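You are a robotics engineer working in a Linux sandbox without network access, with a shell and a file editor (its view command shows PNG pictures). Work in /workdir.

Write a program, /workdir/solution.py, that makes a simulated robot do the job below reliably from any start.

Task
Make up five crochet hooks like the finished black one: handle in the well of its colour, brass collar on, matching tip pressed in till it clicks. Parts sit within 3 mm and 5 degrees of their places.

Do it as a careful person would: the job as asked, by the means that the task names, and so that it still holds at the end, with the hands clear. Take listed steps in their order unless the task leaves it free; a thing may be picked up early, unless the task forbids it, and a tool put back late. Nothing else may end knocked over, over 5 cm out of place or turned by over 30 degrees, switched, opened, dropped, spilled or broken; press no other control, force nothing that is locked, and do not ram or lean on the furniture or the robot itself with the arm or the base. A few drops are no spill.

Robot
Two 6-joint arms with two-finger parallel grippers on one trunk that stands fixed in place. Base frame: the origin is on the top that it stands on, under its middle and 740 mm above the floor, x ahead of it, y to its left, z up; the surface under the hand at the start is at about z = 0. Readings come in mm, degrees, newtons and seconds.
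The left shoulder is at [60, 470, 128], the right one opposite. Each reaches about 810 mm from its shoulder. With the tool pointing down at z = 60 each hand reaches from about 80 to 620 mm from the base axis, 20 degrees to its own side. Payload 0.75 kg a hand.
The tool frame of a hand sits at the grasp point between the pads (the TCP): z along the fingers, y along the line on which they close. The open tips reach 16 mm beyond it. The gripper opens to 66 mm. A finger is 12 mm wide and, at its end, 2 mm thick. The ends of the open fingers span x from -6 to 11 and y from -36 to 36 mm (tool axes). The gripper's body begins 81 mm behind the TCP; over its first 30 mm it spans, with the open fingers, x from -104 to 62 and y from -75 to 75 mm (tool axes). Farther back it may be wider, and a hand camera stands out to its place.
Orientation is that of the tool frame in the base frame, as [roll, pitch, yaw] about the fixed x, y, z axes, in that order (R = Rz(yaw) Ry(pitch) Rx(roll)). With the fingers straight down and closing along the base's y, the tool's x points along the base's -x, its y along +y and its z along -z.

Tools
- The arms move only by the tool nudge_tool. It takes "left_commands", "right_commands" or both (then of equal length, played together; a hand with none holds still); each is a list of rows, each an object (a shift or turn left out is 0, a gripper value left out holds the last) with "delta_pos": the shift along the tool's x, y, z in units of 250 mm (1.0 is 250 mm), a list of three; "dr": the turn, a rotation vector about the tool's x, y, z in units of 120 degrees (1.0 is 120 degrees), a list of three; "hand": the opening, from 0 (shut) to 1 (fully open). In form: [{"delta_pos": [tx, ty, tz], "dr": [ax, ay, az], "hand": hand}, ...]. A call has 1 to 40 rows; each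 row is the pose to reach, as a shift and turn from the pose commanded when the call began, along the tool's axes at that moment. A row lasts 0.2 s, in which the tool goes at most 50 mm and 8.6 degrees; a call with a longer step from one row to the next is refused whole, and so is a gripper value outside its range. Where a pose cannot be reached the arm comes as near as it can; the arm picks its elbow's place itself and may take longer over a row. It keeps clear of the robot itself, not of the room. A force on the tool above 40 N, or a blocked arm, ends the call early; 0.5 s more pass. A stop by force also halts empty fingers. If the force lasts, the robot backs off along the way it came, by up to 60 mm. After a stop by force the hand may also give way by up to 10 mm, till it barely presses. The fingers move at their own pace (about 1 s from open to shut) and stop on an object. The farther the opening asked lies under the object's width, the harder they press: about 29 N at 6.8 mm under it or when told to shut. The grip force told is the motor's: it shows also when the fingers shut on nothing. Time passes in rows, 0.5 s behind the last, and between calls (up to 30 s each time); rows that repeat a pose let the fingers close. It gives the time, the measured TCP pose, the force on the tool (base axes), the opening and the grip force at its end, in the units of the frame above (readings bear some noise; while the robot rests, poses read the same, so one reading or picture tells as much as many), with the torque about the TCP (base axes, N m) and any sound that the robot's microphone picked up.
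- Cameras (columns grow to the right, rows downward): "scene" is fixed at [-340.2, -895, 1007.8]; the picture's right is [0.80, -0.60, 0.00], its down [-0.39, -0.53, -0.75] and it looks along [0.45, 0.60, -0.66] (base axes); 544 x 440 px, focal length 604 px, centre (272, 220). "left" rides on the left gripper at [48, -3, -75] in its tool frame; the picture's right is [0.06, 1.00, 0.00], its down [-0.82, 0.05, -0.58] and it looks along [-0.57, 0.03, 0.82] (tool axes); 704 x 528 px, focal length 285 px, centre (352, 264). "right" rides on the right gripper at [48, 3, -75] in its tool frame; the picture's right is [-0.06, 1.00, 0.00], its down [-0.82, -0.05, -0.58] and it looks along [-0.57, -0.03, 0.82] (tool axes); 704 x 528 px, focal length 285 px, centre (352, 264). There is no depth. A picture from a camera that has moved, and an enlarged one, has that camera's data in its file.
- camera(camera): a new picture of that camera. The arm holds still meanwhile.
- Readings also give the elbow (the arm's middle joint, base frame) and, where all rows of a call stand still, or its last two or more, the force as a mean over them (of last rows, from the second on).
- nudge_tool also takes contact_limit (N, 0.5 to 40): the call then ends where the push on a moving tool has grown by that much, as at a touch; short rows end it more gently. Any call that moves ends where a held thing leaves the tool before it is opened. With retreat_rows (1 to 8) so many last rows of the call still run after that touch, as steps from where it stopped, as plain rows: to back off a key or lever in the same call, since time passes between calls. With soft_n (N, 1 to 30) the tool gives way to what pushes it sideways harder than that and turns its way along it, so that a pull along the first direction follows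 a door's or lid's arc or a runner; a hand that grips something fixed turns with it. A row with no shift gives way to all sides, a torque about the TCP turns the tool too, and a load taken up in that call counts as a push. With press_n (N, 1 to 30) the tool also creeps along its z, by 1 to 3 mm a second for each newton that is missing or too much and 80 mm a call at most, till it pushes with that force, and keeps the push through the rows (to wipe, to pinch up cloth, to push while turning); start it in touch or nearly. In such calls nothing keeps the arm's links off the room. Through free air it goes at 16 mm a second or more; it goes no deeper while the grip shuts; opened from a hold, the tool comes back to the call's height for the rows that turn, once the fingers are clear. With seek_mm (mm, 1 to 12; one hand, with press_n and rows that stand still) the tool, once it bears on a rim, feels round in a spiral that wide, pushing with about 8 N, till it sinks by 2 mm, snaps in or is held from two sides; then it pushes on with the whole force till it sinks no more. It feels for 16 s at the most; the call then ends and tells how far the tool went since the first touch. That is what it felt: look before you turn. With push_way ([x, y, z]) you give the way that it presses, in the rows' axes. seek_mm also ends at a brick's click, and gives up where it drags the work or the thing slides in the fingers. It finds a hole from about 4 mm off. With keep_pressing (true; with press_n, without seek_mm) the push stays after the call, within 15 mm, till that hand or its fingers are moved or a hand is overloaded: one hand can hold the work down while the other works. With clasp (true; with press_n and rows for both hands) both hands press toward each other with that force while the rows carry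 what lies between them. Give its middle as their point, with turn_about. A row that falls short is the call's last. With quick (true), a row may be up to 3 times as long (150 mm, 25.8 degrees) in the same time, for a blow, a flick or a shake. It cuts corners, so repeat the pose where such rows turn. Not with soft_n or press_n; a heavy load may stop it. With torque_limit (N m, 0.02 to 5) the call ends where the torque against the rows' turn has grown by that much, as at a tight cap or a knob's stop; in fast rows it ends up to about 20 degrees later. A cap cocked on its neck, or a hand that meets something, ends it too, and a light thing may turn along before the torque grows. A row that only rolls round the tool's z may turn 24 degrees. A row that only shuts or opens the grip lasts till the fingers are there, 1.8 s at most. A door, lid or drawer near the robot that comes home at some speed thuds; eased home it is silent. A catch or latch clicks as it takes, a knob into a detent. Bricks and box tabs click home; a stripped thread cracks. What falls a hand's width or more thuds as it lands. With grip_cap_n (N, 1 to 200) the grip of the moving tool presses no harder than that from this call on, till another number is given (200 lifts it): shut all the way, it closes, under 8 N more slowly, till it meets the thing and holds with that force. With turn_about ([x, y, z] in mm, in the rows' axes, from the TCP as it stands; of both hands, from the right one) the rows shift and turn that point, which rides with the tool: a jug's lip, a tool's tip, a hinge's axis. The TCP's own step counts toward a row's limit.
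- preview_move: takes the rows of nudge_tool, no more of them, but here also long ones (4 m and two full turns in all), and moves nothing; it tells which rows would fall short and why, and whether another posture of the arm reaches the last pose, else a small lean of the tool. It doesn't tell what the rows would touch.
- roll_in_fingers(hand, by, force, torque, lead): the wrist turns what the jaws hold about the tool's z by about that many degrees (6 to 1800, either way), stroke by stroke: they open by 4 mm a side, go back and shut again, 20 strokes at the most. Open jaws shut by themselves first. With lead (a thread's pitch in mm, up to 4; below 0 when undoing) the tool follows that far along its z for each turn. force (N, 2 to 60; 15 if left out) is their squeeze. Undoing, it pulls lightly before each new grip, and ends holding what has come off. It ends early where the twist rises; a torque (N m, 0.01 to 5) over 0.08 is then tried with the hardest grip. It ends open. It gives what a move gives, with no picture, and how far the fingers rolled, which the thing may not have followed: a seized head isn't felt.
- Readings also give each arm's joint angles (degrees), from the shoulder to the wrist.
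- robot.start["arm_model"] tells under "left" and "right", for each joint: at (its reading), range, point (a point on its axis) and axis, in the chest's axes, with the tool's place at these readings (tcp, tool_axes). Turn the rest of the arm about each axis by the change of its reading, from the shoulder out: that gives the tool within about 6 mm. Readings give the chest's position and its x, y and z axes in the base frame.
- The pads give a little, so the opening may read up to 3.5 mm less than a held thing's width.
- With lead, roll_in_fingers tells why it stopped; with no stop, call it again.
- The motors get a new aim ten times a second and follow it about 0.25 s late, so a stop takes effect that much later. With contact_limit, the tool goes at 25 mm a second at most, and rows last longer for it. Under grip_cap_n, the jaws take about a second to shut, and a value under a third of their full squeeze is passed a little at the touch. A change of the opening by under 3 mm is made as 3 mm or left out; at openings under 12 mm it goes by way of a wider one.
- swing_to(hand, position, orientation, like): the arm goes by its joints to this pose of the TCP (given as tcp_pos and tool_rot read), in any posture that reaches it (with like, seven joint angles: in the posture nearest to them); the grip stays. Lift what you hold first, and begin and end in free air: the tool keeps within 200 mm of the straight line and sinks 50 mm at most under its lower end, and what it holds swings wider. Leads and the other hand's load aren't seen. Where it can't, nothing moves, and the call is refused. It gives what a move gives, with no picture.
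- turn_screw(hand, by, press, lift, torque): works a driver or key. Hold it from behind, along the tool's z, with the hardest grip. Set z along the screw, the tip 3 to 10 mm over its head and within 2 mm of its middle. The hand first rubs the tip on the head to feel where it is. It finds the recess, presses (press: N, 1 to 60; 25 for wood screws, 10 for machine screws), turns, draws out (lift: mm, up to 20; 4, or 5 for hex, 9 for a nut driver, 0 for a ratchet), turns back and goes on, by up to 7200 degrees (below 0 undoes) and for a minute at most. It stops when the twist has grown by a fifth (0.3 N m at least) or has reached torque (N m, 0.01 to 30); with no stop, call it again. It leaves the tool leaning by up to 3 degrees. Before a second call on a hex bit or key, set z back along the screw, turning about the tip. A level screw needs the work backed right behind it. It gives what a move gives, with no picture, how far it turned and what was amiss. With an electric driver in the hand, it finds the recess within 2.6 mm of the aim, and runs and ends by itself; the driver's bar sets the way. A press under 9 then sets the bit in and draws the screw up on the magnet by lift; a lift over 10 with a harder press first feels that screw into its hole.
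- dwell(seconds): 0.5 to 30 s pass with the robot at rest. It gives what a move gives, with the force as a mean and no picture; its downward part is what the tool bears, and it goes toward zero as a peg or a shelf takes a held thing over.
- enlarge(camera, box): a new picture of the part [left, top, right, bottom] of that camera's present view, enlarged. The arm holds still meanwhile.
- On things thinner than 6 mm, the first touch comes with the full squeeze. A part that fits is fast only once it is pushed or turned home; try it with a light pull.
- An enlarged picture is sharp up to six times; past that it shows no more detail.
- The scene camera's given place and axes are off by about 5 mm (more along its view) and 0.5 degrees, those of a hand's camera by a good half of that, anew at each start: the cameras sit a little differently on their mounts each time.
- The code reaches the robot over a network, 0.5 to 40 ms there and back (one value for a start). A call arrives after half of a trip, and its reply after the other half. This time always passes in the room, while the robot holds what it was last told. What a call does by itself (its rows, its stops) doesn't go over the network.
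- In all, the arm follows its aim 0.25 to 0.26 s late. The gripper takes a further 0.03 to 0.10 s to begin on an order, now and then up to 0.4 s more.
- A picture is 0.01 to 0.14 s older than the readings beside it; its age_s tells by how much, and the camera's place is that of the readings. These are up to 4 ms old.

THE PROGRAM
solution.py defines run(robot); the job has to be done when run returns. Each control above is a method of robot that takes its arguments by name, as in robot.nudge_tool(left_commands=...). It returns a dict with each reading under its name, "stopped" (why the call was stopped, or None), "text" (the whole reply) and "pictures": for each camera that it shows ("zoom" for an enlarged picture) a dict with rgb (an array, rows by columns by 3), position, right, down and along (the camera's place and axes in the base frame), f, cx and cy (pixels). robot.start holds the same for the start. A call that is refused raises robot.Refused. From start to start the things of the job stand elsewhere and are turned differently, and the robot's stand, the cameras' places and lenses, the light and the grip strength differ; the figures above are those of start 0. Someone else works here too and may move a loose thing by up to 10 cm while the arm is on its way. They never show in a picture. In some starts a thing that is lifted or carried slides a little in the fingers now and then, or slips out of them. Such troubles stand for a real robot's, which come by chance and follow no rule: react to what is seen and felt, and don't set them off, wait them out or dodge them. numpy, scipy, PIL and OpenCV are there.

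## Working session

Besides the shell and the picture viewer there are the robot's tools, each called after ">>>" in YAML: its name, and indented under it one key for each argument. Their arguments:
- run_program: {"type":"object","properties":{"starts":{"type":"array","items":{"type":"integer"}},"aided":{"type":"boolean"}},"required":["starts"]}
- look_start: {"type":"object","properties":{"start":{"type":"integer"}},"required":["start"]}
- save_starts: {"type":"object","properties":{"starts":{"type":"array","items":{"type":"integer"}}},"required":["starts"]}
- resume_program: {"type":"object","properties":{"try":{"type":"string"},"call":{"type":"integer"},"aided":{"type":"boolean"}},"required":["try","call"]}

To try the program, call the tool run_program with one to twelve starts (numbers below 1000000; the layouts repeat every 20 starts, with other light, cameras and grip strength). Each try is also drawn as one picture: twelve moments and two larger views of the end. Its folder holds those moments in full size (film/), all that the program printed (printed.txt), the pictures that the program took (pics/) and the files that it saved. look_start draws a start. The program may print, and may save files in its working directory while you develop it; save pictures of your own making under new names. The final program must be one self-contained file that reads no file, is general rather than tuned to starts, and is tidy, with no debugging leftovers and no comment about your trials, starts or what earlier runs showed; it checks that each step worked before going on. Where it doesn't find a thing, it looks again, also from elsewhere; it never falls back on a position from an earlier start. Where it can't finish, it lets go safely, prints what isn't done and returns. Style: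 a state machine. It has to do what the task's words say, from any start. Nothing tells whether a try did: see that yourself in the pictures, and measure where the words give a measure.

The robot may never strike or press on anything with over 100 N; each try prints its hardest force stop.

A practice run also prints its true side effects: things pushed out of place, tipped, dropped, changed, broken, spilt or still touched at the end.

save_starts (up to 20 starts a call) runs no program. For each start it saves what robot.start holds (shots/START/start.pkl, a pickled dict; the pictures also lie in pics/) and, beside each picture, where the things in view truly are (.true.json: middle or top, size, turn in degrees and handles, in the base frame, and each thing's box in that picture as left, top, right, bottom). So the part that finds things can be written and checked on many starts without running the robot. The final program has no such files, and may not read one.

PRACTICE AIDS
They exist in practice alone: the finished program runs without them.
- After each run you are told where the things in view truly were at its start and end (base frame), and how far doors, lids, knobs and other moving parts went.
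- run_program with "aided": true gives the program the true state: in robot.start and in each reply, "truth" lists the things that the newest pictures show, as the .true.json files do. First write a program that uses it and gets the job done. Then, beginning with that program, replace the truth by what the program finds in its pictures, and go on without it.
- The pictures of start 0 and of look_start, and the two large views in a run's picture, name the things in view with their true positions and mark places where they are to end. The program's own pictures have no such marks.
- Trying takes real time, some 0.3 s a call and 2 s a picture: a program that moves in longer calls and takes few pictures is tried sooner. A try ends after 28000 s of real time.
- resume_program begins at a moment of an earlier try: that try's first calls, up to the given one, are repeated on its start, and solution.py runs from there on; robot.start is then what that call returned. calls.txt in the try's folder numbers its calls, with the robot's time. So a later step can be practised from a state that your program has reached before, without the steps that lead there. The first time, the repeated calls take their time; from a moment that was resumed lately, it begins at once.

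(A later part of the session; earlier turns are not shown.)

```bash
cd /workdir; cat src/50_world.py
```

```text
# ---------------------------------------------------------------- what the robot knows

class World:
    """The arms, the fixtures and the parts; looks that update them, and moves among them."""

    def __init__(self, robot):
        self.robot, self.belief = robot, Belief()
        self.left, self.right = self.arms = [Arm(robot, side, self.belief) for side in ("left", "right")]
        self.stand = Stand(self.belief)
        self.rack = Fixture("handle board", (190, 170, BOARD_TOP), self.belief)
        self.tray = Fixture("tip board", (240, 190, BOARD_TOP), self.belief)
        self.fixtures = [self.stand, self.rack, self.tray]
        self.handles = {colour: Part("handle", colour) for colour in COLOURS}
        self.tips = {colour: Part("tip", colour) for colour in COLOURS}
        self.collars = [Part("collar", "brass") for _ in COLOURS]
        self.sample = [Part("handle", "black"), Part("tip", "black")]
        seat = self.stand.wells["black"] - WELL_DEPTH * UP
        for part in self.sample:
            part.holder, part.local = self.stand, pose(p=seat + SEATS[part.kind] * UP)
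        self.holes = []

    def parts(self):
        """The parts whose places are known."""
        every = [*self.handles.values(), *self.collars, *self.tips.values(), *self.sample]
        return [part for part in every if part.local is not None and getattr(part.holder, "found", True)]

    def support(self, point):
        """The fixture under a point (None for the table) and the height of its top."""
        for fixture in self.fixtures:
            if fixture.found and fixture.covers(point):
                return fixture, fixture.top
        return None, 0.0

    def tip_facing(self):
        """The way that the hooks of the tips open while they stand in their board."""
        side = sum(tip.local[1, 3] for tip in self.tips.values() if tip.holder is self.tray)
        return self.tray.place()[:3, 0] * (1 if side > 0 else -1)

    # ------------------------------------------------------------ looking

    def snap(self, arm):
        picture = self.robot.camera(camera=arm.side)["pictures"][arm.side]
        arm.read(camera_pose(picture) @ inverse(arm.read_mount))
        return Shot(picture, arm.place() @ arm.mount, arm.mount, arm.opening)

    def zoom(self, arm, shot, points):
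        """A picture of the points, enlarged to twice the size, from where the shot was taken."""
        half, pixels = shot.size // 4, shot.pixel(np.array(points))
        centre = np.clip((pixels.min(0) + pixels.max(0)) / 2, half, shot.size - half).astype(int)
        box = [*(centre - half).tolist(), *(centre + half).tolist()]
        picture = self.robot.enlarge(camera=arm.side, box=box)["pictures"]["zoom"]
        return Shot(picture, shot.T, arm.mount, arm.opening)

    def visible(self, shot, edges, but=None):
        """The edges (or points) that nothing hides, and that have nothing of their colour behind them."""
        edges = edges[shot.sees(edges[:, :3])]
        for part in self.parts():
            if part is not but and len(edges):
                alike = but is not None and but.kind == "tip" and part.colour == but.colour
                edges = edges[part.gap(part.place(), shot.eye, edges[:, :3], np.inf if alike else 1.0) > 0.7]
        return edges

    def landmarks(self, shot, fixture, T):
        """A fixture's edges that are seen from near and steeply enough to be measured."""
        edges = fixture.edges(T, shot.eye)
        rays = shot.eye - edges[:, :3]
        return self.visible(shot, edges[norm(rays) ** 2 < 650 * rays[:, 2]])

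    def align(self, arm, shot, fixture, guess, loose):
        """Fit the belief to a fixture's edges, starting from a guess of the fixture's place.

        Returns the share of the edges that fit, how surprising the fit is, and the new belief.
        """
        prior, cover, slots = self.belief.mean.copy(), self.belief.cover.copy(), fixture.slots
        mean = prior.copy()
        mean[slots] = guess
        if loose:
            prior[slots] = guess
        cover[slots, slots] += np.square([60, 60, 0.4] if loose else [0.15, 0.15, 0.001])
        information = np.linalg.inv(cover)
        for reach in (10, 7, 4, 2, 2):
            tool, T = arm.place(mean), fixture.place(mean)
            shot.T = tool @ arm.mount
            edges = self.landmarks(shot, fixture, T)
            if len(edges) < 12:
                return 0.0, 0.0, None
            offset, seen, gain = shot.match(edges, reach)
            H = -rigid_gain(edges[:, :3], gain, tool[:3, 3]) @ arm.sensitivity(mean)
            H[:, slots] = rigid_gain(edges[:, :3], gain, T[:3, 3])[:, [0, 1, 5]]
            step, total = robust_step(H[seen], offset[seen], information, prior - mean, reach)
            mean += step
        share = np.mean(seen & (np.abs(offset - H @ step) < 0.9))
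        if not fixture.found:
            share *= min(1.0, len(edges) / (0.7 * len(fixture.edges(T, shot.eye))))
        if fixture is self.stand and loose:
            dots = [(self.visible(shot, carry(T, [fixture.dots[colour]])), colour) for colour in COLOURS]
            wrong = [not shot.shows(dot, colour, 0.05)[0] for dot, colour in dots if len(dot)]
            share *= sum(wrong) <= 0.3 * len(wrong)
        return share, (mean - prior) @ information @ (mean - prior), (mean, np.linalg.inv(total))

    def guesses(self, shot, fixture, centre, half):
        """The best places (x, y, yaw) for a fixture in a rectangle of the table."""
        def best(centre, shifts, yaws, gap, stride):
            for yaw in yaws:
                edges = fixture.edges(pose(spin(2, yaw), [*centre, 0]), shot.eye)[::stride]
                score = shot.sweep(edges, shifts, gap)
                yield score.max(), np.r_[centre + shifts[score.argmax(), :2], yaw]

        turn = 360 if fixture is self.stand else 180
        rough = sorted(best(centre, grid(*half, 8), np.arange(0, turn, 5) * DEG, 8, 2), key=lambda r: -r[0])
        fine = [max(best(g[:2], grid(15, 15, 2.5), g[2] + np.arange(-4, 5, 2) * DEG, 4, 1), key=lambda r: r[0])
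                for _, g in rough[:4]]
        return [g for _, g in sorted(fine, key=lambda r: -r[0])]

    def fix(self, arm, shot, fixture, search=None):
        """Update the belief from a fixture in a shot; `search` is a rectangle to find it in."""
        known = self.belief.mean[fixture.slots]
        period = 2 * np.pi if fixture is self.stand else np.pi
        done = False
        shot.T = arm.place() @ arm.mount
        for guess in [known] if search is None else self.guesses(shot, fixture, *search)[:2]:
            guess[2] -= period * np.round((guess[2] - known[2]) / period)
            for loose in (False, True)[not fixture.found:]:
                share, surprise, belief = self.align(arm, shot, fixture, guess, loose)
                done = share > (0.85 if not fixture.found else 0.7 if loose else 0.6) and surprise < 35
                self.note('fix', arm.side, fixture.name, loose, share, surprise, guess)
                if done:
                    self.belief.mean, self.belief.cover = belief
                    fixture.found = True
                    break
            if done:
                break
        shot.T = arm.place() @ arm.mount
        return done

    def note(self, *a):
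        pass

    def look(self, arm):
        shot = self.snap(arm)
        counts = [(len(self.landmarks(shot, f, f.place())), f) for f in self.fixtures if f.found]
        for count, fixture in sorted(counts, key=lambda c: -c[0]):
            if count >= 20:
                self.fix(arm, shot, fixture) or self.fix(arm, shot, fixture, (fixture.place()[:2, 3], (130, 130)))
        return shot

    def fit(self, shot, part, T, frame, spread, reaches=(8, 5, 3, 2, 2)):
        """Fit a part's pose to a shot, from T, with a prior spread of twists in a frame.

        Returns the pose, the share of the visible edges that fit, and their number.
        """
        change, fitted = np.zeros(6), T
        information = np.diag(1 / np.square(spread))
        floor = self.support(T[:3, 3])[1]
        for reach in reaches:
            edges = part.edges(fitted, shot.eye)
            edges = self.visible(shot, edges[edges[:, 2] > floor - 0.3], but=part)
            if len(edges) < 8:
                return T, 0.0, 0
            offset, seen, gain = shot.match(edges, reach)
            H = rigid_gain(edges[:, :3], gain, carry(frame, change[:3])) @ np.kron(np.eye(2), frame[:3, :3])
            step, _ = robust_step(H[seen], offset[seen], information, -change, reach)
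            change = change + step
            fitted = frame @ twist(change) @ inverse(frame) @ T
        good = seen & (np.abs(offset - H @ step) < 0.5 * reach)
        self.note('fit', shot, part, edges, offset, good, change)
        return fitted, good.mean(), good.sum()

    def coloured(self, shot, part, T):
        points = self.visible(shot, part.skin(T, shot.eye), but=part)
        return len(points) > 0 and shot.shows(points, part.colour).mean() > 0.55

    def resting(self, part, point):
        """The upright poses that a loose part can have at a point of the table."""
        fixture, top = self.support(point)
        sunk = {("handle", self.rack): [13, 0], ("handle", self.stand): [WELL_DEPTH], ("tip", self.tray): [STEM]}
        depths = sunk.get((part.kind, fixture), [] if part.kind == "tip" else [0])
        return [pose(p=[*point[:2], top - depth]) for depth in depths]

    def free(self, points):
        """For each of the points, whether a part could be there: no other is, and no dot of the stand."""
        taken = [part.place()[:3, 3] for part in self.parts() if part.holder not in self.arms]
        taken += list(carry(self.stand.place(), list(self.stand.dots.values()))) * self.stand.found
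        return (norm(points[:, None, :2] - np.reshape(taken, (-1, 3))[:, :2]) > 13).all(1)

    def hunt(self, shot, part, centre, half):
        """Look for a part in a square of the table, and note its place if it is found."""
        found, cell = [], grid(24, 24, 1.5)
        for tile in grid(half + 24, half + 24, 48) + [*centre[:2], 0]:
            for there in self.resting(part, tile):
                if shot.sees(carry(there, np.linspace(0, part.length, 3)[:, None] * UP)).any():
                    edges = part.edges(there, shot.eye)
                    edges = edges[edges[:, 2] > self.support(tile)[1] - 0.3]
                    score = shot.sweep(edges, cell, 1.5) / len(edges) * self.free(tile + cell)
                    T = shifted(there, cell[score.argmax()])
                    if score.max() > 0.08 and self.coloured(shot, part, T):
                        found.append((score.max(), T))
        results = []
        for score, T in sorted(found, key=lambda f: -f[0])[:6]:
            T, share, count = self.fit(shot, part, T, T, [3, 3, 0.3, 0.01, 0.01, 0.001], (4, 3, 2, 2))
            if share > 0.62 and count >= 10 and self.free(T[None, :3, 3])[0]:
                results.append((share + score + 0.25 * (T[2, 3] < self.support(T[:3, 3])[1] - 5), T))
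        if results:
            T = max(results, key=lambda r: r[0])[1]
            part.put(T, self.support(T[:3, 3])[0])
            self.note('found', part, T[:3, 3], [round(float(r[0]), 2) for r in results])
        return bool(results)

    def refit(self, shot, part, spread=3.0, lift=0.4, tilt=0.012):
        """Measure a resting part anew. Returns how far it was off, or None if it is not there."""
        T = part.place()
        T = pose(aligning(T[:3, 2], UP) @ T[:3, :3], T[:3, 3])
        reaches = (8, 5, 3, 2, 2) if shot.focal < 400 else (16, 10, 6, 4, 3)
        fitted, share, count = self.fit(shot, part, T, T, [spread, spread, lift, tilt, tilt, 0.001], reaches)
        if share < 0.5 or count < 8:
            return None
        part.put(shifted(fitted, (T[2, 3] - fitted[2, 3]) * UP), part.holder)
        return fitted[:3, 3] - T[:3, 3]

    # ------------------------------------------------------------ moving

    def clearance(self, arm, postures, opening, held=None, but=(), other_arm=True):
        """The least distance from the arm to anything else, for each posture."""
        centres, radii = arm.balls(postures, opening, held)
        other = self.arms[arm is self.left]
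        others, sizes = other.balls(other.q[None], other.opening)
        balls = [np.c_[others[0], sizes]] * other_arm + [[(0, 0, z, 60) for z in range(0, 600, 60)]]
        balls += [part.balls(part.place()) for part in self.parts() if part.holder is not arm and part not in but]
        balls = np.vstack(balls)
        flat = centres.reshape(-1, 3)
        squares = (flat ** 2).sum(1)[:, None] - 2 * flat @ balls[:, :3].T + (balls[:, :3] ** 2).sum(1)
        gap = np.minimum((np.sqrt(np.abs(squares)) - balls[:, 3]).min(1), flat[:, 2])
        for fixture in self.fixtures:
            if fixture.found:
                outside = np.abs(carry(inverse(fixture.place()), flat)) - fixture.size * [0.5, 0.5, 1]
                gap = np.minimum(gap, norm(np.maximum(outside, 0)))
        return (gap.reshape(len(postures), -1) - radii).min(1)

    def travel(self, arm, T, opening=None):
        """Take the hand to T on a way that keeps clear of everything."""
        arm.sync()
        chain, start, goal = arm.chain, arm.q, arm.chain.within_stops(arm.posture(T))
        held = arm.held and arm.held.balls(arm.held.local)
        width = max(arm.opening, opening or 0)

        def raised(q, height, inward=0.0):
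            there = shifted(chain.forward(q), height * UP - inward * spin(2, q[0])[:, 0])
            return np.clip(chain.solve(there), np.minimum(chain.LOW, q), np.maximum(chain.HIGH, q))

        ends = [chain.forward(q) for q in (start, goal)]
        room = self.clearance(arm, np.array([start, goal]), width, held)

        def cost(a, b):
            length = norm(chain.forward(a)[:3, 3] - chain.forward(b)[:3, 3]) + 60 * np.abs(a - b).max()
            if length < 1:
                return 0.0, np.inf
            postures = np.linspace(a, b, int(length / 12) + 2)
            tcp = chain.links(postures)[4]
            need = np.min([r + 0.3 * norm(tcp - end[:3, 3]) for r, end in zip(room, ends)], 0).clip(max=28)
            gap = self.clearance(arm, postures, width, held)
            return length + 40 + 60 * np.maximum(need - gap, 0).max() + 2000 * (gap.min() < min(3, *room) - 1), gap.min()

        lifts = (0, 30, 65, 105, 150)
        ups, downs = ([raised(q, h) if h else q for h in lifts] for q in (start, goal))
        up_costs, down_costs = [cost(start, q)[0] for q in ups], [cost(q, goal)[0] for q in downs]
        best, way = np.inf, None
        for detour in (None, (40, 0), (40, 110), (0, -90), (110, 110)):
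            for i, j in sorted(np.ndindex(5, 5), key=lambda p: up_costs[p[0]] + down_costs[p[1]]):
                middle = [ups[i], downs[j]]
                if detour:
                    middle.insert(1, raised((ups[i] + downs[j]) / 2, *detour))
                total = up_costs[i] + down_costs[j]
                if total + norm(chain.forward(ups[i])[:3, 3] - chain.forward(downs[j])[:3, 3]) < best:
                    total += sum(cost(a, b)[0] for a, b in zip(middle, middle[1:]))
                    if total < best:
                        best, way = total, middle + [goal]
            if best < 1800:
                break
        self.note('travel', arm.side, best, room)
        if best > 3000:
            raise Trouble("no clear way")
        if not arm.follow(way, opening=opening):
            raise Trouble("the arm was stopped on its way")
```

```bash
cd /workdir; cat src/60_job.py
```

```text
# ---------------------------------------------------------------- the job

PAD = np.array([2.9, 0.0, 11.0])  # where the pads hold a part, in the tool frame
SPOTS = ((290, 150), (290, -450), (290, -130), (290, -290), (290, 10), (290, 290), (380, -450),
         (380, -130), (380, 150), (200, -130), (200, -400), (200, 150))
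DEPTHS = {"handle": WELL_DEPTH, "collar": 12.0, "tip": STEM}  # from a part's mouth down to its seat


class Move:
    """One transfer: an arm takes a part with a certain grasp and sets it into a mouth."""

    def __init__(self, arm, part, lean, heading, goal, cost):
        self.arm, self.part, self.lean, self.heading, self.goal, self.cost = arm, part, lean, heading, goal, cost
        self.setting, self.tries = None, 0
        self.opening = part.width + 17


class Goal:
    """Where a part goes: its seat on a fixture, how deep that lies, and the hook it belongs to."""

    def __init__(self, fixture, seat, depth, colour=None):
        self.fixture, self.seat, self.depth, self.colour = fixture, np.array(seat, float), depth, colour

    def point(self):
        return carry(self.fixture.place(), self.seat)


def grasp(part, foot, heading, lean):
    """The tool's pose that holds an upright part whose foot is at a point."""
    R = pointing(heading, lean)
    return pose(R, foot + part.hold * UP - R @ PAD)


class Job:
    """The state machine. Each state is a method that returns the next state."""

    def __init__(self, robot):
        self.robot, self.world = robot, World(robot)
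        self.hooks = {colour: {} for colour in COLOURS}
        self.move = None
        self.troubles = 0

    def run(self):
        state = self.start
        while state:
            try:
                self.world.note('STATE', state.__name__, self.move and (self.move.arm.side, str(self.move.part)))
                state = state()
            except (Trouble, self.robot.Refused) as trouble:
                print(f"{state.__name__}: {trouble}")
                self.world.note('TROUBLE', trouble)
                self.troubles += 1
                state = self.recover if state != self.finish else None

    # ------------------------------------------------------------ states

    def start(self):
        for arm in self.world.arms:
            arm.mount, share = calibrate_mount(self.robot.start["pictures"][arm.side], arm.read_mount, arm.opening)
            self.world.note('mount', share)
            arm.sync()
        return self.survey

    def survey(self):
        """Look from one spot after another until every fixture and every part is found."""
        world = self.world
        for spot in SPOTS:
            if all(f.found for f in world.fixtures) and not self.missing():
                return self.choose
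            arm = world.left if spot[1] > 0 else world.right
            self.make_room(arm)
            world.travel(arm, self.view(arm, spot), arm.FULL_OPENING)
            shot = world.look(arm)
            for fixture in (world.stand, world.tray, world.rack):
                if not fixture.found:
                    world.fix(arm, shot, fixture, (np.array(spot), (130, 170)))
            for part in self.missing():
                home = world.rack if part.kind == "handle" else world.tray
                if home.found:
                    world.hunt(shot, part, spot, 170)
        print("not found:", *[f.name for f in world.fixtures if not f.found], *self.missing())
        return self.finish

    def choose(self):
        """Plan the next transfer: first the handles, then the collars, then the tips."""
        world = self.world
        if self.missing():
            return self.survey
        for kind in SEATS:
            todo = [colour for colour, hook in self.hooks.items() if kind not in hook]
            if todo:
                break
        else:
            return self.finish
        moves = []
        for colour in todo if kind == "handle" else todo[-1:]:
            part = (next(c for c in world.collars if not c.fitted) if kind == "collar"
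                    else getattr(world, kind + "s")[colour])
            seat = world.stand.wells[colour] + (SEATS[kind] - WELL_DEPTH) * UP
            goal = Goal(world.stand, seat, DEPTHS[kind], colour)
            foot = part.place()[:3, 3]
            moves += [self.plan(arm, part, foot, goal) for arm in world.arms]
            for hole in world.holes if kind == "handle" else []:
                for first, second in itertools.permutations(world.arms):
                    move = self.plan(first, part, foot, Goal(world.rack, hole, 13.0))
                    if move.cost < np.inf:
                        move.cost += 6 + self.plan(second, part, move.goal.point(), goal).cost
                        moves.append(move)
        self.move = move = min(moves, key=lambda m: m.cost)
        world.note('plan', move.arm.side, move.part, move.goal.colour, move.cost, move.lean / DEG, move.heading / DEG, move.setting and move.setting / DEG)
        if move.cost == np.inf:
            raise Trouble(f"no arm can take a {kind} to its place")
        return self.approach

    def approach(self):
        """Bring the open fingers around the part, measuring it on the way down."""
        world, move = self.world, self.move
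        arm, part = move.arm, move.part
        self.make_room(arm)

        def above(height):
            T = part.place()
            foot = carry(T, part.hold * UP) - (part.hold - height) * UP
            return grasp(part, foot, move.heading, move.lean)

        top = part.length - part.hold + 5
        world.travel(arm, above(top + 35), move.opening)
        for height in (top + 8, 6, 0):
            shot = world.look(arm)
            if part.kind == "tip":
                shot = world.zoom(arm, shot, part.ends())
            off = world.refit(shot, part)
            if off is None or not world.coloured(shot, part, part.place()):
                last, part.local = part.place()[:3, 3], None
                world.hunt(shot, part, last, 110)
                raise Trouble(f"the {part} is not where it was")
            arm.settle(above(height), PAD, 1.0 if height == 0 else 2.5)
        return self.take

    def take(self):
        """Shut the fingers and lift the part clear."""
        world, move = self.world, self.move
        arm, part = move.arm, move.part
        T, holder = part.place(), part.holder
        arm.grip(0, 4)
        if not self.holds(arm, part):
            part.local = None
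            raise Trouble(f"missed the {part}")
        if holder is world.rack and part.kind == "handle" and T[2, 3] < BOARD_TOP - 5:
            world.holes.append(part.local[:3, 3].copy())
        part.put(T, arm)
        part.local[1, 3] -= carry(part.local, part.hold * UP)[1]
        arm.held = part
        arm.heard.clear()
        if not arm.slide(shifted(arm.place(), 32 * UP), learn=False) or not self.holds(arm, part):
            raise Trouble(f"could not lift the {part}")
        self.measure_held(world.look(arm), fresh=True)
        return self.carry

    def carry(self):
        """Take the part over its mouth."""
        self.world.travel(self.move.arm, self.over_seat(self.move.goal.depth + 42))
        return self.line_up

    def line_up(self):
        """Come down in steps to just over the mouth, measuring the part and the mouth."""
        world, move = self.world, self.move
        arm, part, goal = move.arm, move.part, move.goal
        handle = self.hooks[goal.colour]["handle"] if part.kind != "handle" else None
        for height, within in ((20, 1.5), (7, 1.5)):
            close = self.measure_held(world.look(arm))
            if handle and world.refit(close, handle, 0.4, 0.3, 0.015) is None:
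                raise Trouble(f"cannot see the {handle}")
            arm.settle(self.over_seat(goal.depth + height), part.local[:3, 3], within)
        world.look(arm)
        return self.enter

    def enter(self):
        """Step down into the mouth. A part that lands on the rim is lifted and aimed anew."""
        move = self.move
        arm, part, depth = move.arm, move.part, move.goal.depth
        aside = 0.3 * np.sqrt(max(move.tries - 1, 0)) * spin(2, 2.4 * move.tries)[:, 0]
        arm.settle(shifted(self.over_seat(depth + 2), aside), part.local[:3, 3], 0.55, 7)
        stalls = 0
        for _ in range(6):
            height = self.height()
            self.world.note('left', part.place()[:3, 3] - self.seat(), 'enter', part.place()[:2, 2] / DEG)
            if height < depth - 3:
                return self.insert
            step = min(np.clip(10 / arm.firmness(), 2.5, 6.5), height - depth + 5)
            if stalls == 2 or not self.sink(step, aside):
                break
            stalls += height - self.height() < 0.55 * step
        move.tries += 1
        if move.tries > 14:
            raise Trouble(f"the {part} does not go in")
        again = move.tries % 3 > 0
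        arm.slide(shifted(arm.place(), (depth + (7 if again else 30) - self.height()) * UP), learn=False)
        return self.enter if again else self.line_up

    def insert(self):
        """Lower the part to its seat, or a tip to its catch, pressing lightly where it sticks."""
        arm, part = self.move.arm, self.move.part
        rest = 4.3 if part.kind == "tip" else 0.4
        push, aside = 0.0, self.aside()
        for _ in range(20):
            height = self.height()
            if height < rest + 1 or push > 13:
                break
            step = min(height - rest, 2.0 if push else np.clip(14 / arm.firmness(), 3.0, 7.0))
            if not self.sink(step, aside, push):
                break
            self.world.note('left', part.place()[:3, 3] - self.seat(), push, part.place()[:2, 2] / DEG)
            push = push + 3 if height - self.height() < 0.3 * step else max(push - 3, 0)
        return self.press if part.kind == "tip" else self.release

    def press(self):
        """Push the tip straight down, harder and harder, until it snaps in."""
        arm, part = self.move.arm, self.move.part
        aside = self.aside()
        for push in (8, 12, 15, 18, 21, 24, 27, 27):
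            if self.snapped() or self.height() < -10 or not self.sink(1.0, aside, push):
                break
            self.world.note('pressed', push, part.place()[:3, 3] - self.seat(), part.place()[:2, 2] / DEG, arm.heard)
        return self.release

    def release(self):
        world, move = self.world, self.move
        arm, part, goal = move.arm, move.part, move.goal
        seat = self.seat()
        arm.relax()
        arm.grip(move.opening - 3)
        arm.held = None
        part.put(pose(p=seat), goal.fixture)
        arm.slide(shifted(arm.place(), (part.length - part.hold + 25) * UP), 15.0, learn=False)
        return self.check

    def check(self):
        """See that the part sits in its place."""
        world, move = self.world, self.move
        arm, part, goal = move.arm, move.part, move.goal
        shot = world.zoom(arm, world.look(arm), part.ends())
        off = world.refit(shot, part, 0.6, 4.0)
        world.note('check', part, off)
        if goal.colour:
            self.hooks[goal.colour][part.kind], part.fitted = part, True
        else:
            world.holes = [hole for hole in world.holes if norm(hole - goal.seat) > 5]
        return self.choose

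    def recover(self):
        if self.troubles > 3 or any(arm.held for arm in self.world.arms):
            return self.finish
        return self.choose

    def finish(self):
        """Let go, take the hands clear and say what is not done."""
        for arm in self.world.arms:
            self.park(arm)
        for colour, hook in self.hooks.items():
            for kind in SEATS:
                if kind not in hook:
                    print(f"not done: the {kind} of the {colour} hook")

    # ------------------------------------------------------------ helpers

    def missing(self):
        world = self.world
        return [part for part in (*world.handles.values(), *world.tips.values(), *world.collars) if part.local is None]

    @staticmethod
    def holds(arm, part):
        return part.width - 4 < arm.opening < part.width + 1.5

    @staticmethod
    def view(arm, spot, height=260.0):
        """A pose from which the hand's camera looks down on a spot."""
        heading = bearing(np.array(spot) - arm.chain.shoulder[:2])
        for back in range(0, 400, 20):
            T = pose(pointing(heading, min(back, 150) / 10 * DEG), [*spot, height] - back * spin(2, heading)[:, 0])
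            if arm.chain.slack(arm.posture(T)) > 0:
                break
        return T

    def park(self, arm):
        home = arm.chain.shoulder * [0, 1.1, 0] + [330, 0, 270]
        if norm(arm.place()[:3, 3] - home) > 40:
            self.world.travel(arm, pose(pointing(0), home))

    def make_room(self, arm):
        self.park(self.world.arms[arm is self.world.left])

    def seat(self):
        """Where the foot of the part in hand is to end."""
        part, goal = self.move.part, self.move.goal
        if part.kind == "handle":
            return goal.point()
        return self.hooks[goal.colour]["handle"].ends()[1] - goal.depth * UP

    def height(self):
        return self.move.part.place()[2, 3] - self.seat()[2]

    def aside(self):
        return (self.move.part.place()[:3, 3] - self.seat()) * [1, 1, 0]

    def snapped(self):
        return any("snap" in sound or "click" in sound for sound in self.move.arm.heard)

    def over_seat(self, height):
        """The tool's pose that has the part in hand upright, at a height over its seat.

        A collar or a tip is lowered by the shoulder alone, so it starts with a lean that this undoes.
        """
        move, axis = self.move, UP
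        if move.part.kind != "handle":
            out = (self.seat() - move.arm.chain.shoulder) * [1, 1, 0]
            axis = UP - out * (min(height, move.goal.depth + 2) - 3) / (out @ out)
        R = pointing(move.setting + bearing(move.goal.fixture.place()[:, 0]), move.lean)
        R = aligning(R @ move.part.local[:3, 2], axis) @ R
        return pose(R, self.seat() + height * UP - R @ move.part.local[:3, 3])

    def sink(self, step, aside, push=0.0):
        """Lower the part by a step, keeping its foot so far aside from the seat."""
        arm, part = self.move.arm, self.move.part
        T = shifted(self.over_seat(self.height() - step), aside)
        joints = (1, 1, 1, 1, 1, 1) if part.kind == "handle" else (1, 1, 0, 1, 1, 0)
        return arm.inch(T, part.local[:3, 3], push, False, joints)

    def measure_held(self, shot, fresh=False):
        """Measure how the part sits between the pads. Returns the enlarged shot."""
        world, arm, part = self.world, self.move.arm, self.move.part
        if not self.holds(arm, part):
            raise Trouble(f"lost the {part}")
        close = world.zoom(arm, shot, [part.ends()[0] - 30 * UP, part.ends()[1]])
        pads = arm.place() @ pose(p=PAD)
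        turn = {"handle": 0.08, "collar": 0.03, "tip": 0.04}[part.kind]
        spread = np.array([2, 0.5, 2, 0.01, turn, 0.01])
        if fresh or world.fit(close, part, part.place(), pads, spread / 100, (3,))[1] < 0.6:
            T, share, _ = world.fit(close, part, part.place(), pads, spread, (20, 12, 7, 4, 3))
            if share > 0.5:
                part.put(T, arm)
        world.note('held', part, carry(part.local, part.hold * UP), part.local[:3, 2])
        return close

    def strain(self, arm, part, foot, heading, lean):
        """How awkward it is to work on an upright part with this grasp; infinite if it can't be done."""
        world = self.world
        T = grasp(part, foot, heading, lean)
        postures = np.array([arm.posture(shifted(T, height * UP)) for height in (0, 14, 30, 48, 68)])
        if min(arm.chain.slack(q) for q in postures) < 0:
            return np.inf
        near = [other for other in world.parts() if other is part or norm(other.place()[:2, 3] - foot[:2]) < 8]
        gap = world.clearance(arm, postures, part.width + 17, but=near, other_arm=False)
        if gap[0] < 1 or gap[1:].min() < 4:
            return np.inf
        elbow, roll, pitch, turn = np.abs(postures[0, 2:]) / DEG
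        return (max(0, 14 - gap[1:].min()) * 0.6 + max(0, 60 - elbow) / 8 + (roll / 45) ** 2
                + max(0, 35 - pitch) / 8 + (turn / 110) ** 2 + (lean / DEG / 22) ** 2)

    def plan(self, arm, part, foot, goal):
        """The easiest way for an arm to take a part from `foot` to the goal."""
        world = self.world
        best = Move(arm, part, 0.0, 0.0, goal, np.inf)
        if max(norm(point[:2] - arm.chain.shoulder[:2]) for point in (foot, goal.point())) > 720:
            return best
        turns = np.arange(0, 360, 15) * DEG
        yaw = bearing(goal.fixture.place()[:, 0])
        facing = bearing(world.tip_facing()) if part.kind == "tip" else 0.0
        for lean in np.array([0, 12, 22, 30, 36] if part.kind == "handle" else [0, 12]) * DEG:
            if 2 * (lean / DEG / 22) ** 2 > best.cost:
                break
            takes = np.array([self.strain(arm, part, foot, facing + turn, lean) for turn in turns])
            if takes.min() == np.inf:
                continue
            sets = np.array([self.strain(arm, part, goal.point(), yaw + turn, lean) for turn in turns])
            sets += 2 * np.cos(turns) ** 4 * (goal.fixture is world.stand)
            i, j = [(takes + sets).argmin()] * 2 if part.kind == "tip" else (takes.argmin(), sets.argmin())
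            if takes[i] + sets[j] < best.cost:
                best = Move(arm, part, lean, facing + turns[i], goal, takes[i] + sets[j])
                best.setting = turns[j]
        return best


def run(robot):
    Job(robot).run()
```

```bash
cd /workdir; cat dev/dbg.py dev/skip.py dev/build.sh dev/ed.py dev/load.py dev/sum.py dev/ins.py dev/ent.py dev/lint.py; ls; ls tries 2>/dev/null | tail -20
```

```text
# ---- dev hooks
import pickle, time, os
np.set_printoptions(suppress=True, precision=2, linewidth=200)
_LOG = open('log.txt', 'w')
_N = [0]
_LAST = {'shot': None, 'im': None, 'name': None}
def L(*a):
    print(*[round(float(x), 2) if isinstance(x, (float, np.floating)) else x for x in a], file=_LOG, flush=True)
def _canvas(shot):
    if _LAST['shot'] is not shot:
        _N[0] += 1
        _LAST.update(shot=shot, name='v%04d.jpg' % shot.call, im=cv2.resize(np.clip(shot.rgb[:, :, ::-1], 0, 255).astype('uint8'), None, fx=1.5, fy=1.5, interpolation=cv2.INTER_CUBIC))
    return _LAST['im']
def _dots(shot, P, col):
    im = _canvas(shot)
    for p in shot.pixel(P): cv2.circle(im, tuple(np.clip((p + 0.5) * 1.5 * 8 - 4, -1e5, 1e5).astype(int).tolist()), 8, col, -1, cv2.LINE_AA, 3)
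def _note(self, kind, *a):
    if kind == 'fit':
        shot, part, edges, offset, good, change = a
        _dots(shot, edges[good, :3], (0, 255, 0)); _dots(shot, edges[~good, :3], (0, 0, 255))
        cv2.imwrite(_LAST['name'], _LAST['im'])
        L('   fit', _LAST['name'], part, 'share', good.mean(), len(good), 'bias', np.median(offset), change[:3], change[3:] / DEG)
    else:
        L('  ', kind, *a)
World.note = _note
_send = Arm.send
def _dsend(self, aims, opening=None, **o):
    r = _send(self, aims, opening, **o); rep = self.reply
    L('    mv', self.side[0], 't', rep['time'], 'n', len(aims), 'at', self.place()[:3, 3], 'lag', (self.q - self.chain.solve(self.aim)) / DEG, 'F', self.force, 'w', self.opening, rep[self.side + '_grasp_force'], o or '', rep['stopped'] or '', [l for l in rep['text'].split('\n') if 'sound' in l or 'click' in l or 'heard' in l] or '')
    if o or not r: L('    TEXT', rep['text'][:400].replace('\n', ' | '), [k for k in rep if not k.startswith(('left_', 'right_', 'chest'))])
    return r
Arm.send = _dsend
_MOVES = []
_follow = Arm.follow
def _dfollow(self, postures, pace=32.0, rest=2, opening=None, learn=True, **o):
    q0, c0, sy = self.q.copy(), self.chain.solve(self.aim), self.synced
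    r = _follow(self, postures, pace, rest, opening, learn, **o)
    _MOVES.append(dict(side=self.side, q0=q0, c0=c0, q1=self.q.copy(), c1=self.chain.solve(self.aim), via=np.array(postures), pace=pace, rest=rest, learn=learn, ok=r and sy, way=self.way.copy(), load=self.chain.jacobian(self.q)[1], J=self.chain.jacobian(self.q)[0], F=self.force, t=self.reply['time']))
    return r
Arm.follow = _dfollow
import sys, types
_core = sys.modules['core'] = types.ModuleType('core')
for _k, _c in list(globals().items()):
    if isinstance(_c, type) and _c.__module__ == __name__: _c.__module__ = 'core'; setattr(_core, _k, _c)
class _P(pickle.Pickler):
    def persistent_id(self, o): return 'robot' if o is _JOB[0].robot else None
_JOB = []; _CALLS = [0]; _ONLY = None
def _dump(name, extra=None):
    job = _JOB[0]; saved = [a.reply for a in job.world.arms]
    for a in job.world.arms: a.reply = {k: v for k, v in a.reply.items() if k != 'pictures'}
    def plain(o):
        return o
    with open(name, 'wb') as f: _P(f).dump((job, extra))
    for a, r in zip(job.world.arms, saved): a.reply = r
class _Counted:
    def __init__(self, robot): self._r = robot; self.start = robot.start; self.Refused = robot.Refused
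    def __getattr__(self, name):
        f = getattr(self._r, name)
        def call(*a, **k):
            _CALLS[0] += 1; r = f(*a, **k)
            if r.get('truth'): _TRUTH.append((_CALLS[0], r['truth']))
            if r.get('pictures'):
                _LAST['pic'] = _CALLS[0]; _LAST['arg'] = k
                _LAST['raw'] = {kk: v for kk, v in list(r['pictures'].values())[0].items() if kk != 'rgb'}
            return r
        return call
_TRUTH = []
_shot_init = Shot.__init__
def _dshot(self, picture, *a, **k):
    _shot_init(self, picture, *a, **k); self.call = _CALLS[0]
Shot.__init__ = _dshot
_fit = World.fit
def _dfit(self, shot, part, T, *a, **k):
    if _LAST.get('dumped') is not shot:
        _LAST['dumped'] = shot
        _dump('s%04d.pkl' % shot.call, dict(T=shot.T, focal=shot.focal, centre=shot.centre, fingers=shot.fingers, png=cv2.imencode('.png', shot.rgb.astype('uint8'))[1], part=part, state=_LAST.get('state')))
    return _fit(self, shot, part, T, *a, **k)
World.fit = _dfit
_look = World.look
def _dlook(self, arm):
    shot = _look(self, arm); _LAST['dumped'] = shot
    _dump('s%04d.pkl' % shot.call, dict(T=shot.T, focal=shot.focal, centre=shot.centre, fingers=shot.fingers, png=cv2.imencode('.png', shot.rgb.astype('uint8'))[1], part=None, state=_LAST.get('state')))
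    return shot
World.look = _dlook
_note0 = World.note
def _note1(self, kind, *a):
    if kind == 'STATE':
        _LAST['state'] = a[0]; a = a + ('call', _CALLS[0])
        if a[0] in ('choose', 'carry', 'insert', 'recover'): _dump('j%04d.pkl' % _CALLS[0], a[0])
    _note0(self, kind, *a)
World.note = _note1
def _run(robot):
    job = Job(_Counted(robot)); _JOB.append(job)
    if _ONLY: job.hooks = {c: {} for c in _ONLY}
    job.run()
def run(robot):
    try: _run(robot)
    finally: pickle.dump(_MOVES, open('moves.pkl', 'wb')); pickle.dump(_TRUTH, open('truth.pkl', 'wb'))
def _recover(self):
    w = self.world; m = self.move
    if self.troubles > 6: return self.finish
    if m and m.arm.held:
        if self.holds(m.arm, m.part):
            m.arm.slide(shifted(m.arm.place(), 30 * UP), learn=False); return self.carry
        m.arm.held = None; L('LOST', m.part, m.arm.place()[:3, 3])
        m.part.put(pose(p=[900, 900, 0]), None); m.part.fitted = True
        p = m.arm.place()[:2, 3]
        w.travel(m.arm, self.view(m.arm, p), 66); w.look(m.arm); self.robot.camera(camera='scene')
        self.hooks.pop(m.goal.colour or m.part.colour)
    return self.choose
_recover.__name__ = 'recover'
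Job.recover = _recover
#!/bin/bash
# usage: build.sh [suffix files...]
cd /workdir; cat src/[0-9]*.py "$@" > solution.py; python3 -c "import ast;ast.parse(open('solution.py').read())"; cat src/[0-9]*.py > dev/core.py
python3 dev/lint.py dev/core.py
"""Checked edits: from ed import *; with F('60') as f: f.r(old, new); f.between(start, end, new)"""
import glob
class F:
    def __init__(self, key): self.p = key if '/' in key else glob.glob('/workdir/src/%s*' % key)[0]
    def __enter__(self): self.s = open(self.p).read(); return self
    def __exit__(self, t, *a):
        if t is None: open(self.p, 'w').write(self.s)
    def r(self, old, new, n=1):
        assert self.s.count(old) == n, (self.s.count(old), old); self.s = self.s.replace(old, new)
    def between(self, a, b, new):
        i = self.s.index(a); j = self.s.index(b, i + 1) if b else len(self.s); self.s = self.s[:i] + new + self.s[j:]
import sys, pickle; sys.path.insert(0, '/workdir/dev')
from core import *
np.set_printoptions(suppress=True, precision=2, linewidth=200)
class U(pickle.Unpickler):
    def persistent_load(self, p): return None
def load(path):
    job, x = U(open(path, 'rb')).load()
    if not isinstance(x, dict): return job, x
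    shot = Shot(dict(rgb=cv2.imdecode(x['png'], 1), f=x['focal'], cx=x['centre'][0] + .5, cy=x['centre'][1] + .5), x['T']); shot.fingers = x['fingers']
    return job, shot, x['part'], x['state']
def draw(shot, sets, name='/tmp/a.png', k=1.5):
    im = cv2.resize(np.clip(shot.rgb[:, :, ::-1], 0, 255).astype('uint8'), None, fx=k, fy=k, interpolation=cv2.INTER_CUBIC)
    for P, col in sets:
        for p in shot.pixel(P[:, :3]): cv2.circle(im, tuple(np.clip((p + 0.5) * k * 8 - 4, -1e5, 1e5).astype(int).tolist()), 8, col, -1, cv2.LINE_AA, 3)
    if name: cv2.imwrite(name, im)
    return im
import sys,re,glob
# one line per transfer: tries, calls, outcome
for d in sorted(glob.glob('/workdir/runs/%s_start*' % sys.argv[1])):
    out=[]; cur=None
    for l in open(d+'/log.txt'):
        m=re.search(r"STATE (\w+) \('(\w)\w+', '(\w)\w+ (\w)\w+'\) call (\d+)",l)
        if m:
            if m[1]=='approach': cur=[m[2]+':'+m[3]+m[4].upper(),0,'']; out.append(cur)
            if cur and m[1]=='enter': cur[1]+=1
        elif cur and "heard: snap" in l and 's' not in cur[2]: cur[2]+='s'
        elif cur and "heard: thud" in l and '!' not in cur[2]: cur[2]+='!'
        elif 'TROUBLE' in l: out.append(['<'+l.split('TROUBLE')[1].strip()[:60]+'>',1,''])
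        elif cur and l.strip().startswith('check'):
            m=re.search(r'\[(.*)\]',l)
            if not m: cur[2]+='?'
            elif abs(float(m[1].split()[2]))>2.5: cur[2]+='(%+.0f)'%float(m[1].split()[2])
    print(d.split('_')[-1],' '.join(a+('x%d'%b if b!=1 else '')+c for a,b,c in out))
import sys,re
f,pat=sys.argv[1],sys.argv[2]
on=False;last=''
for l in open(f):
    if 'STATE' in l:
        on = pat in l and any(k in l for k in ('enter','insert','press','release','check'))
        if on: print(l.strip())
        continue
    if not on: continue
    if l.strip().startswith('mv'):
        m=re.search(r'lag (\[.*?\]) F (\[.*?\]) w (\S+) \S+(.*)',l); last='lag %s F %s w %s %s'%(m[1],m[2],m[3],m[4].strip()[:90])
    elif l.strip().startswith(("left","pressed")):
        print('  ',re.sub(r'\].*\|.*',']',l.strip())[:62].ljust(62),last); last=''
    elif l.strip().startswith(('check','TROUBLE','held')): print('  ',l.strip()[:100])
import sys,re
f,pat,nth=sys.argv[1],sys.argv[2],int(sys.argv[3]) if len(sys.argv)>3 else 0
k=-1;row=[]
for l in open('/workdir/runs/%s/log.txt'%f):
    if 'STATE approach' in l: on=pat in l; k+=on
    if 'STATE' in l or 'held' in l or 'TROUBLE' in l:
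        if row: print('   ',' '.join(row)); row=[]
    if k!=nth or not on: continue
    if 'STATE' in l and ('line_up' in l or 'insert' in l): print(l.split()[1],l.split()[-1])
    if l.strip().startswith('held'): print('  ',l.strip())
    if l.strip().startswith('fit') and 'handle' in l and 'handle' not in pat: print('  ',l.strip()[:110])
    if l.strip().startswith(('left','pressed')):
        v=re.search(r'\[(.*?)\]',l)[1].split(); row.append('(%.1f %.1f|%.1f)'%tuple(map(float,v)))
import ast, sys, builtins, numpy as np, cv2, itertools
src = open(sys.argv[1]).read(); tree = ast.parse(src)
known = set()
for o in (np, np.ndarray, np.linalg, cv2, itertools, list, dict, str, set, float): known |= set(dir(o))
known |= set('start Refused nudge_tool camera enlarge swing_to dwell preview_move equations __name__'.split())
names = set(dir(builtins)); defs = set(); used = set()
for n in ast.walk(tree):
    if isinstance(n, (ast.FunctionDef, ast.ClassDef)): known.add(n.name); names.add(n.name); defs.add(n.name)
    if isinstance(n, ast.Attribute) and isinstance(n.ctx, ast.Store): known.add(n.attr); defs.add(n.attr)
    if isinstance(n, ast.Name) and isinstance(n.ctx, ast.Store): known.add(n.id); names.add(n.id)
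    if isinstance(n, ast.arg): names.add(n.arg)
    if isinstance(n, ast.alias): names.add(n.asname or n.name)
    if isinstance(n, ast.ExceptHandler) and n.name: names.add(n.name)
for n in ast.walk(tree):
    if isinstance(n, ast.Attribute) and isinstance(n.ctx, ast.Load):
        used.add(n.attr)
        if n.attr not in known: print('ATTR', n.lineno, n.attr)
    if isinstance(n, ast.Name) and isinstance(n.ctx, ast.Load):
        used.add(n.id)
        if n.id not in names: print('NAME', n.lineno, n.id)
un = sorted(d for d in defs - used if not d.startswith('__'))
if un: print('unused:', *un)
import symtable
top = symtable.symtable(src, 'x', 'exec'); glob = {s.get_name() for s in top.get_symbols() if s.is_assigned() or s.is_imported() or s.is_namespace()} | set(dir(builtins))
def walk(t):
    for s in t.get_symbols():
        if s.is_global() and s.is_referenced() and s.get_name() not in glob: print('GLOBAL', t.get_name(), s.get_name())
    for c in t.get_children(): walk(c)
walk(top)
dev
pics
runs
shots
solution.py
src
start0
```

```bash
cd /workdir; python3 dev/sum.py 023; ls runs/023_start5 | head -5; ls runs/023_start5 | wc -l; du -sh runs; df -h /workdir | tail -1; grep -n "STATE" runs/023_start5/log.txt | sed -n 1,30p
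```

```text
start11 r:gH l:bHx7 <out of reach> r:bHx0 <no clear way> r:bHx0 <no clear way> r:bHx0 <no clear way> r:bHx0 <no clear way> r:bHx0 <no clear way> r:bHx0 <no clear way> <no clear way>
start13 l:rH l:yH r:gH l:bH l:pH r:pH r:bCx9 r:bCx0 <the brass collar is not where it was> r:bCx4 r:bCx9(-5) r:bCx2 r:bCx6 r:pTs r:bTx4s r:gTs r:yTx2s r:rTx9s <out of reach> r:rTx0 <cannot see the red handle> <cannot see the red handle> <cannot see the red handle> <cannot see the red handle> <cannot see the red handle>
start14 l:bH l:yH l:gHx2 l:rH l:pH r:bC r:bCx3 r:bC r:bCx4 r:bCx0 <the brass collar is not where it was> r:bC(-3) r:pTs r:bTx6s <cannot see the blue handle> r:gTx2s r:yTs r:rTs
start15 l:rH l:yHx2 l:gH l:bH l:pHx2 r:bCx2 r:bC r:bC r:bC(-5) r:bC(-4) r:pTx12s r:bTx13s <cannot see the blue handle> r:gTs r:yTx3s r:rTs
start5 r:gHx0 <the green handle is not where it was> r:gH r:bH r:pH r:rH l:yH r:yHx2 r:bC(-5) r:bC r:bCx3 r:bCx4 r:bC(-4) r:pTs r:bTx2s r:gTs r:yTs r:rTx3s
start6 r:gH r:pH r:bH r:yH l:rH r:rH r:bC r:bCx7(-4) r:bCx7(-4) r:bCx4 r:bCx7 r:pTs r:bTs r:gTx2s r:yTs r:rTx4s
start7 r:gH l:bH r:pH l:rH r:rH l:yH r:yH r:bC(-4) r:bC r:bC r:bC r:bC(-4) r:pTs r:bTx2s r:gTs r:yTx3s r:rTs
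start8 r:gH r:bH l:rH r:rH l:yH r:yH r:pH r:bC r:bC r:bC <no arm can take a collar to its place> <no arm can take a collar to its place> <no arm can take a collar to its place> <no arm can take a collar to its place> <no arm can take a collar to its place> <no arm can take a collar to its place> <no arm can take a collar to its place>
calls.txt
film
film.png
j0012.pkl
j0014.pkl
393
3.7G	runs
/dev/vda        252G  5.1G   77G   7% /
1:   STATE start None call 0
4:   STATE survey None call 2
107:   STATE choose None call 12
109:   STATE approach ('right', 'green handle') call 12
118:   STATE recover ('right', 'green handle') call 14
119:   STATE choose ('right', 'green handle') call 14
121:   STATE approach ('right', 'green handle') call 14
135:   STATE take ('right', 'green handle') call 23
141:   STATE carry ('right', 'green handle') call 27
144:   STATE line_up ('right', 'green handle') call 28
154:   STATE enter ('right', 'green handle') call 35
162:   STATE insert ('right', 'green handle') call 39
173:   STATE release ('right', 'green handle') call 44
177:   STATE check ('right', 'green handle') call 47
181:   STATE choose ('right', 'green handle') call 49
183:   STATE approach ('right', 'blue handle') call 49
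198:   STATE take ('right', 'blue handle') call 59
203:   STATE carry ('right', 'blue handle') call 63
206:   STATE line_up ('right', 'blue handle') call 64
216:   STATE enter ('right', 'blue handle') call 71
223:   STATE insert ('right', 'blue handle') call 74
234:   STATE release ('right', 'blue handle') call 79
238:   STATE check ('right', 'blue handle') call 82
242:   STATE choose ('right', 'blue handle') call 84
244:   STATE approach ('right', 'purple handle') call 84
258:   STATE take ('right', 'purple handle') call 94
263:   STATE carry ('right', 'purple handle') call 98
266:   STATE line_up ('right', 'purple handle') call 99
277:   STATE enter ('right', 'purple handle') call 107
287:   STATE insert ('right', 'purple handle') call 113
```

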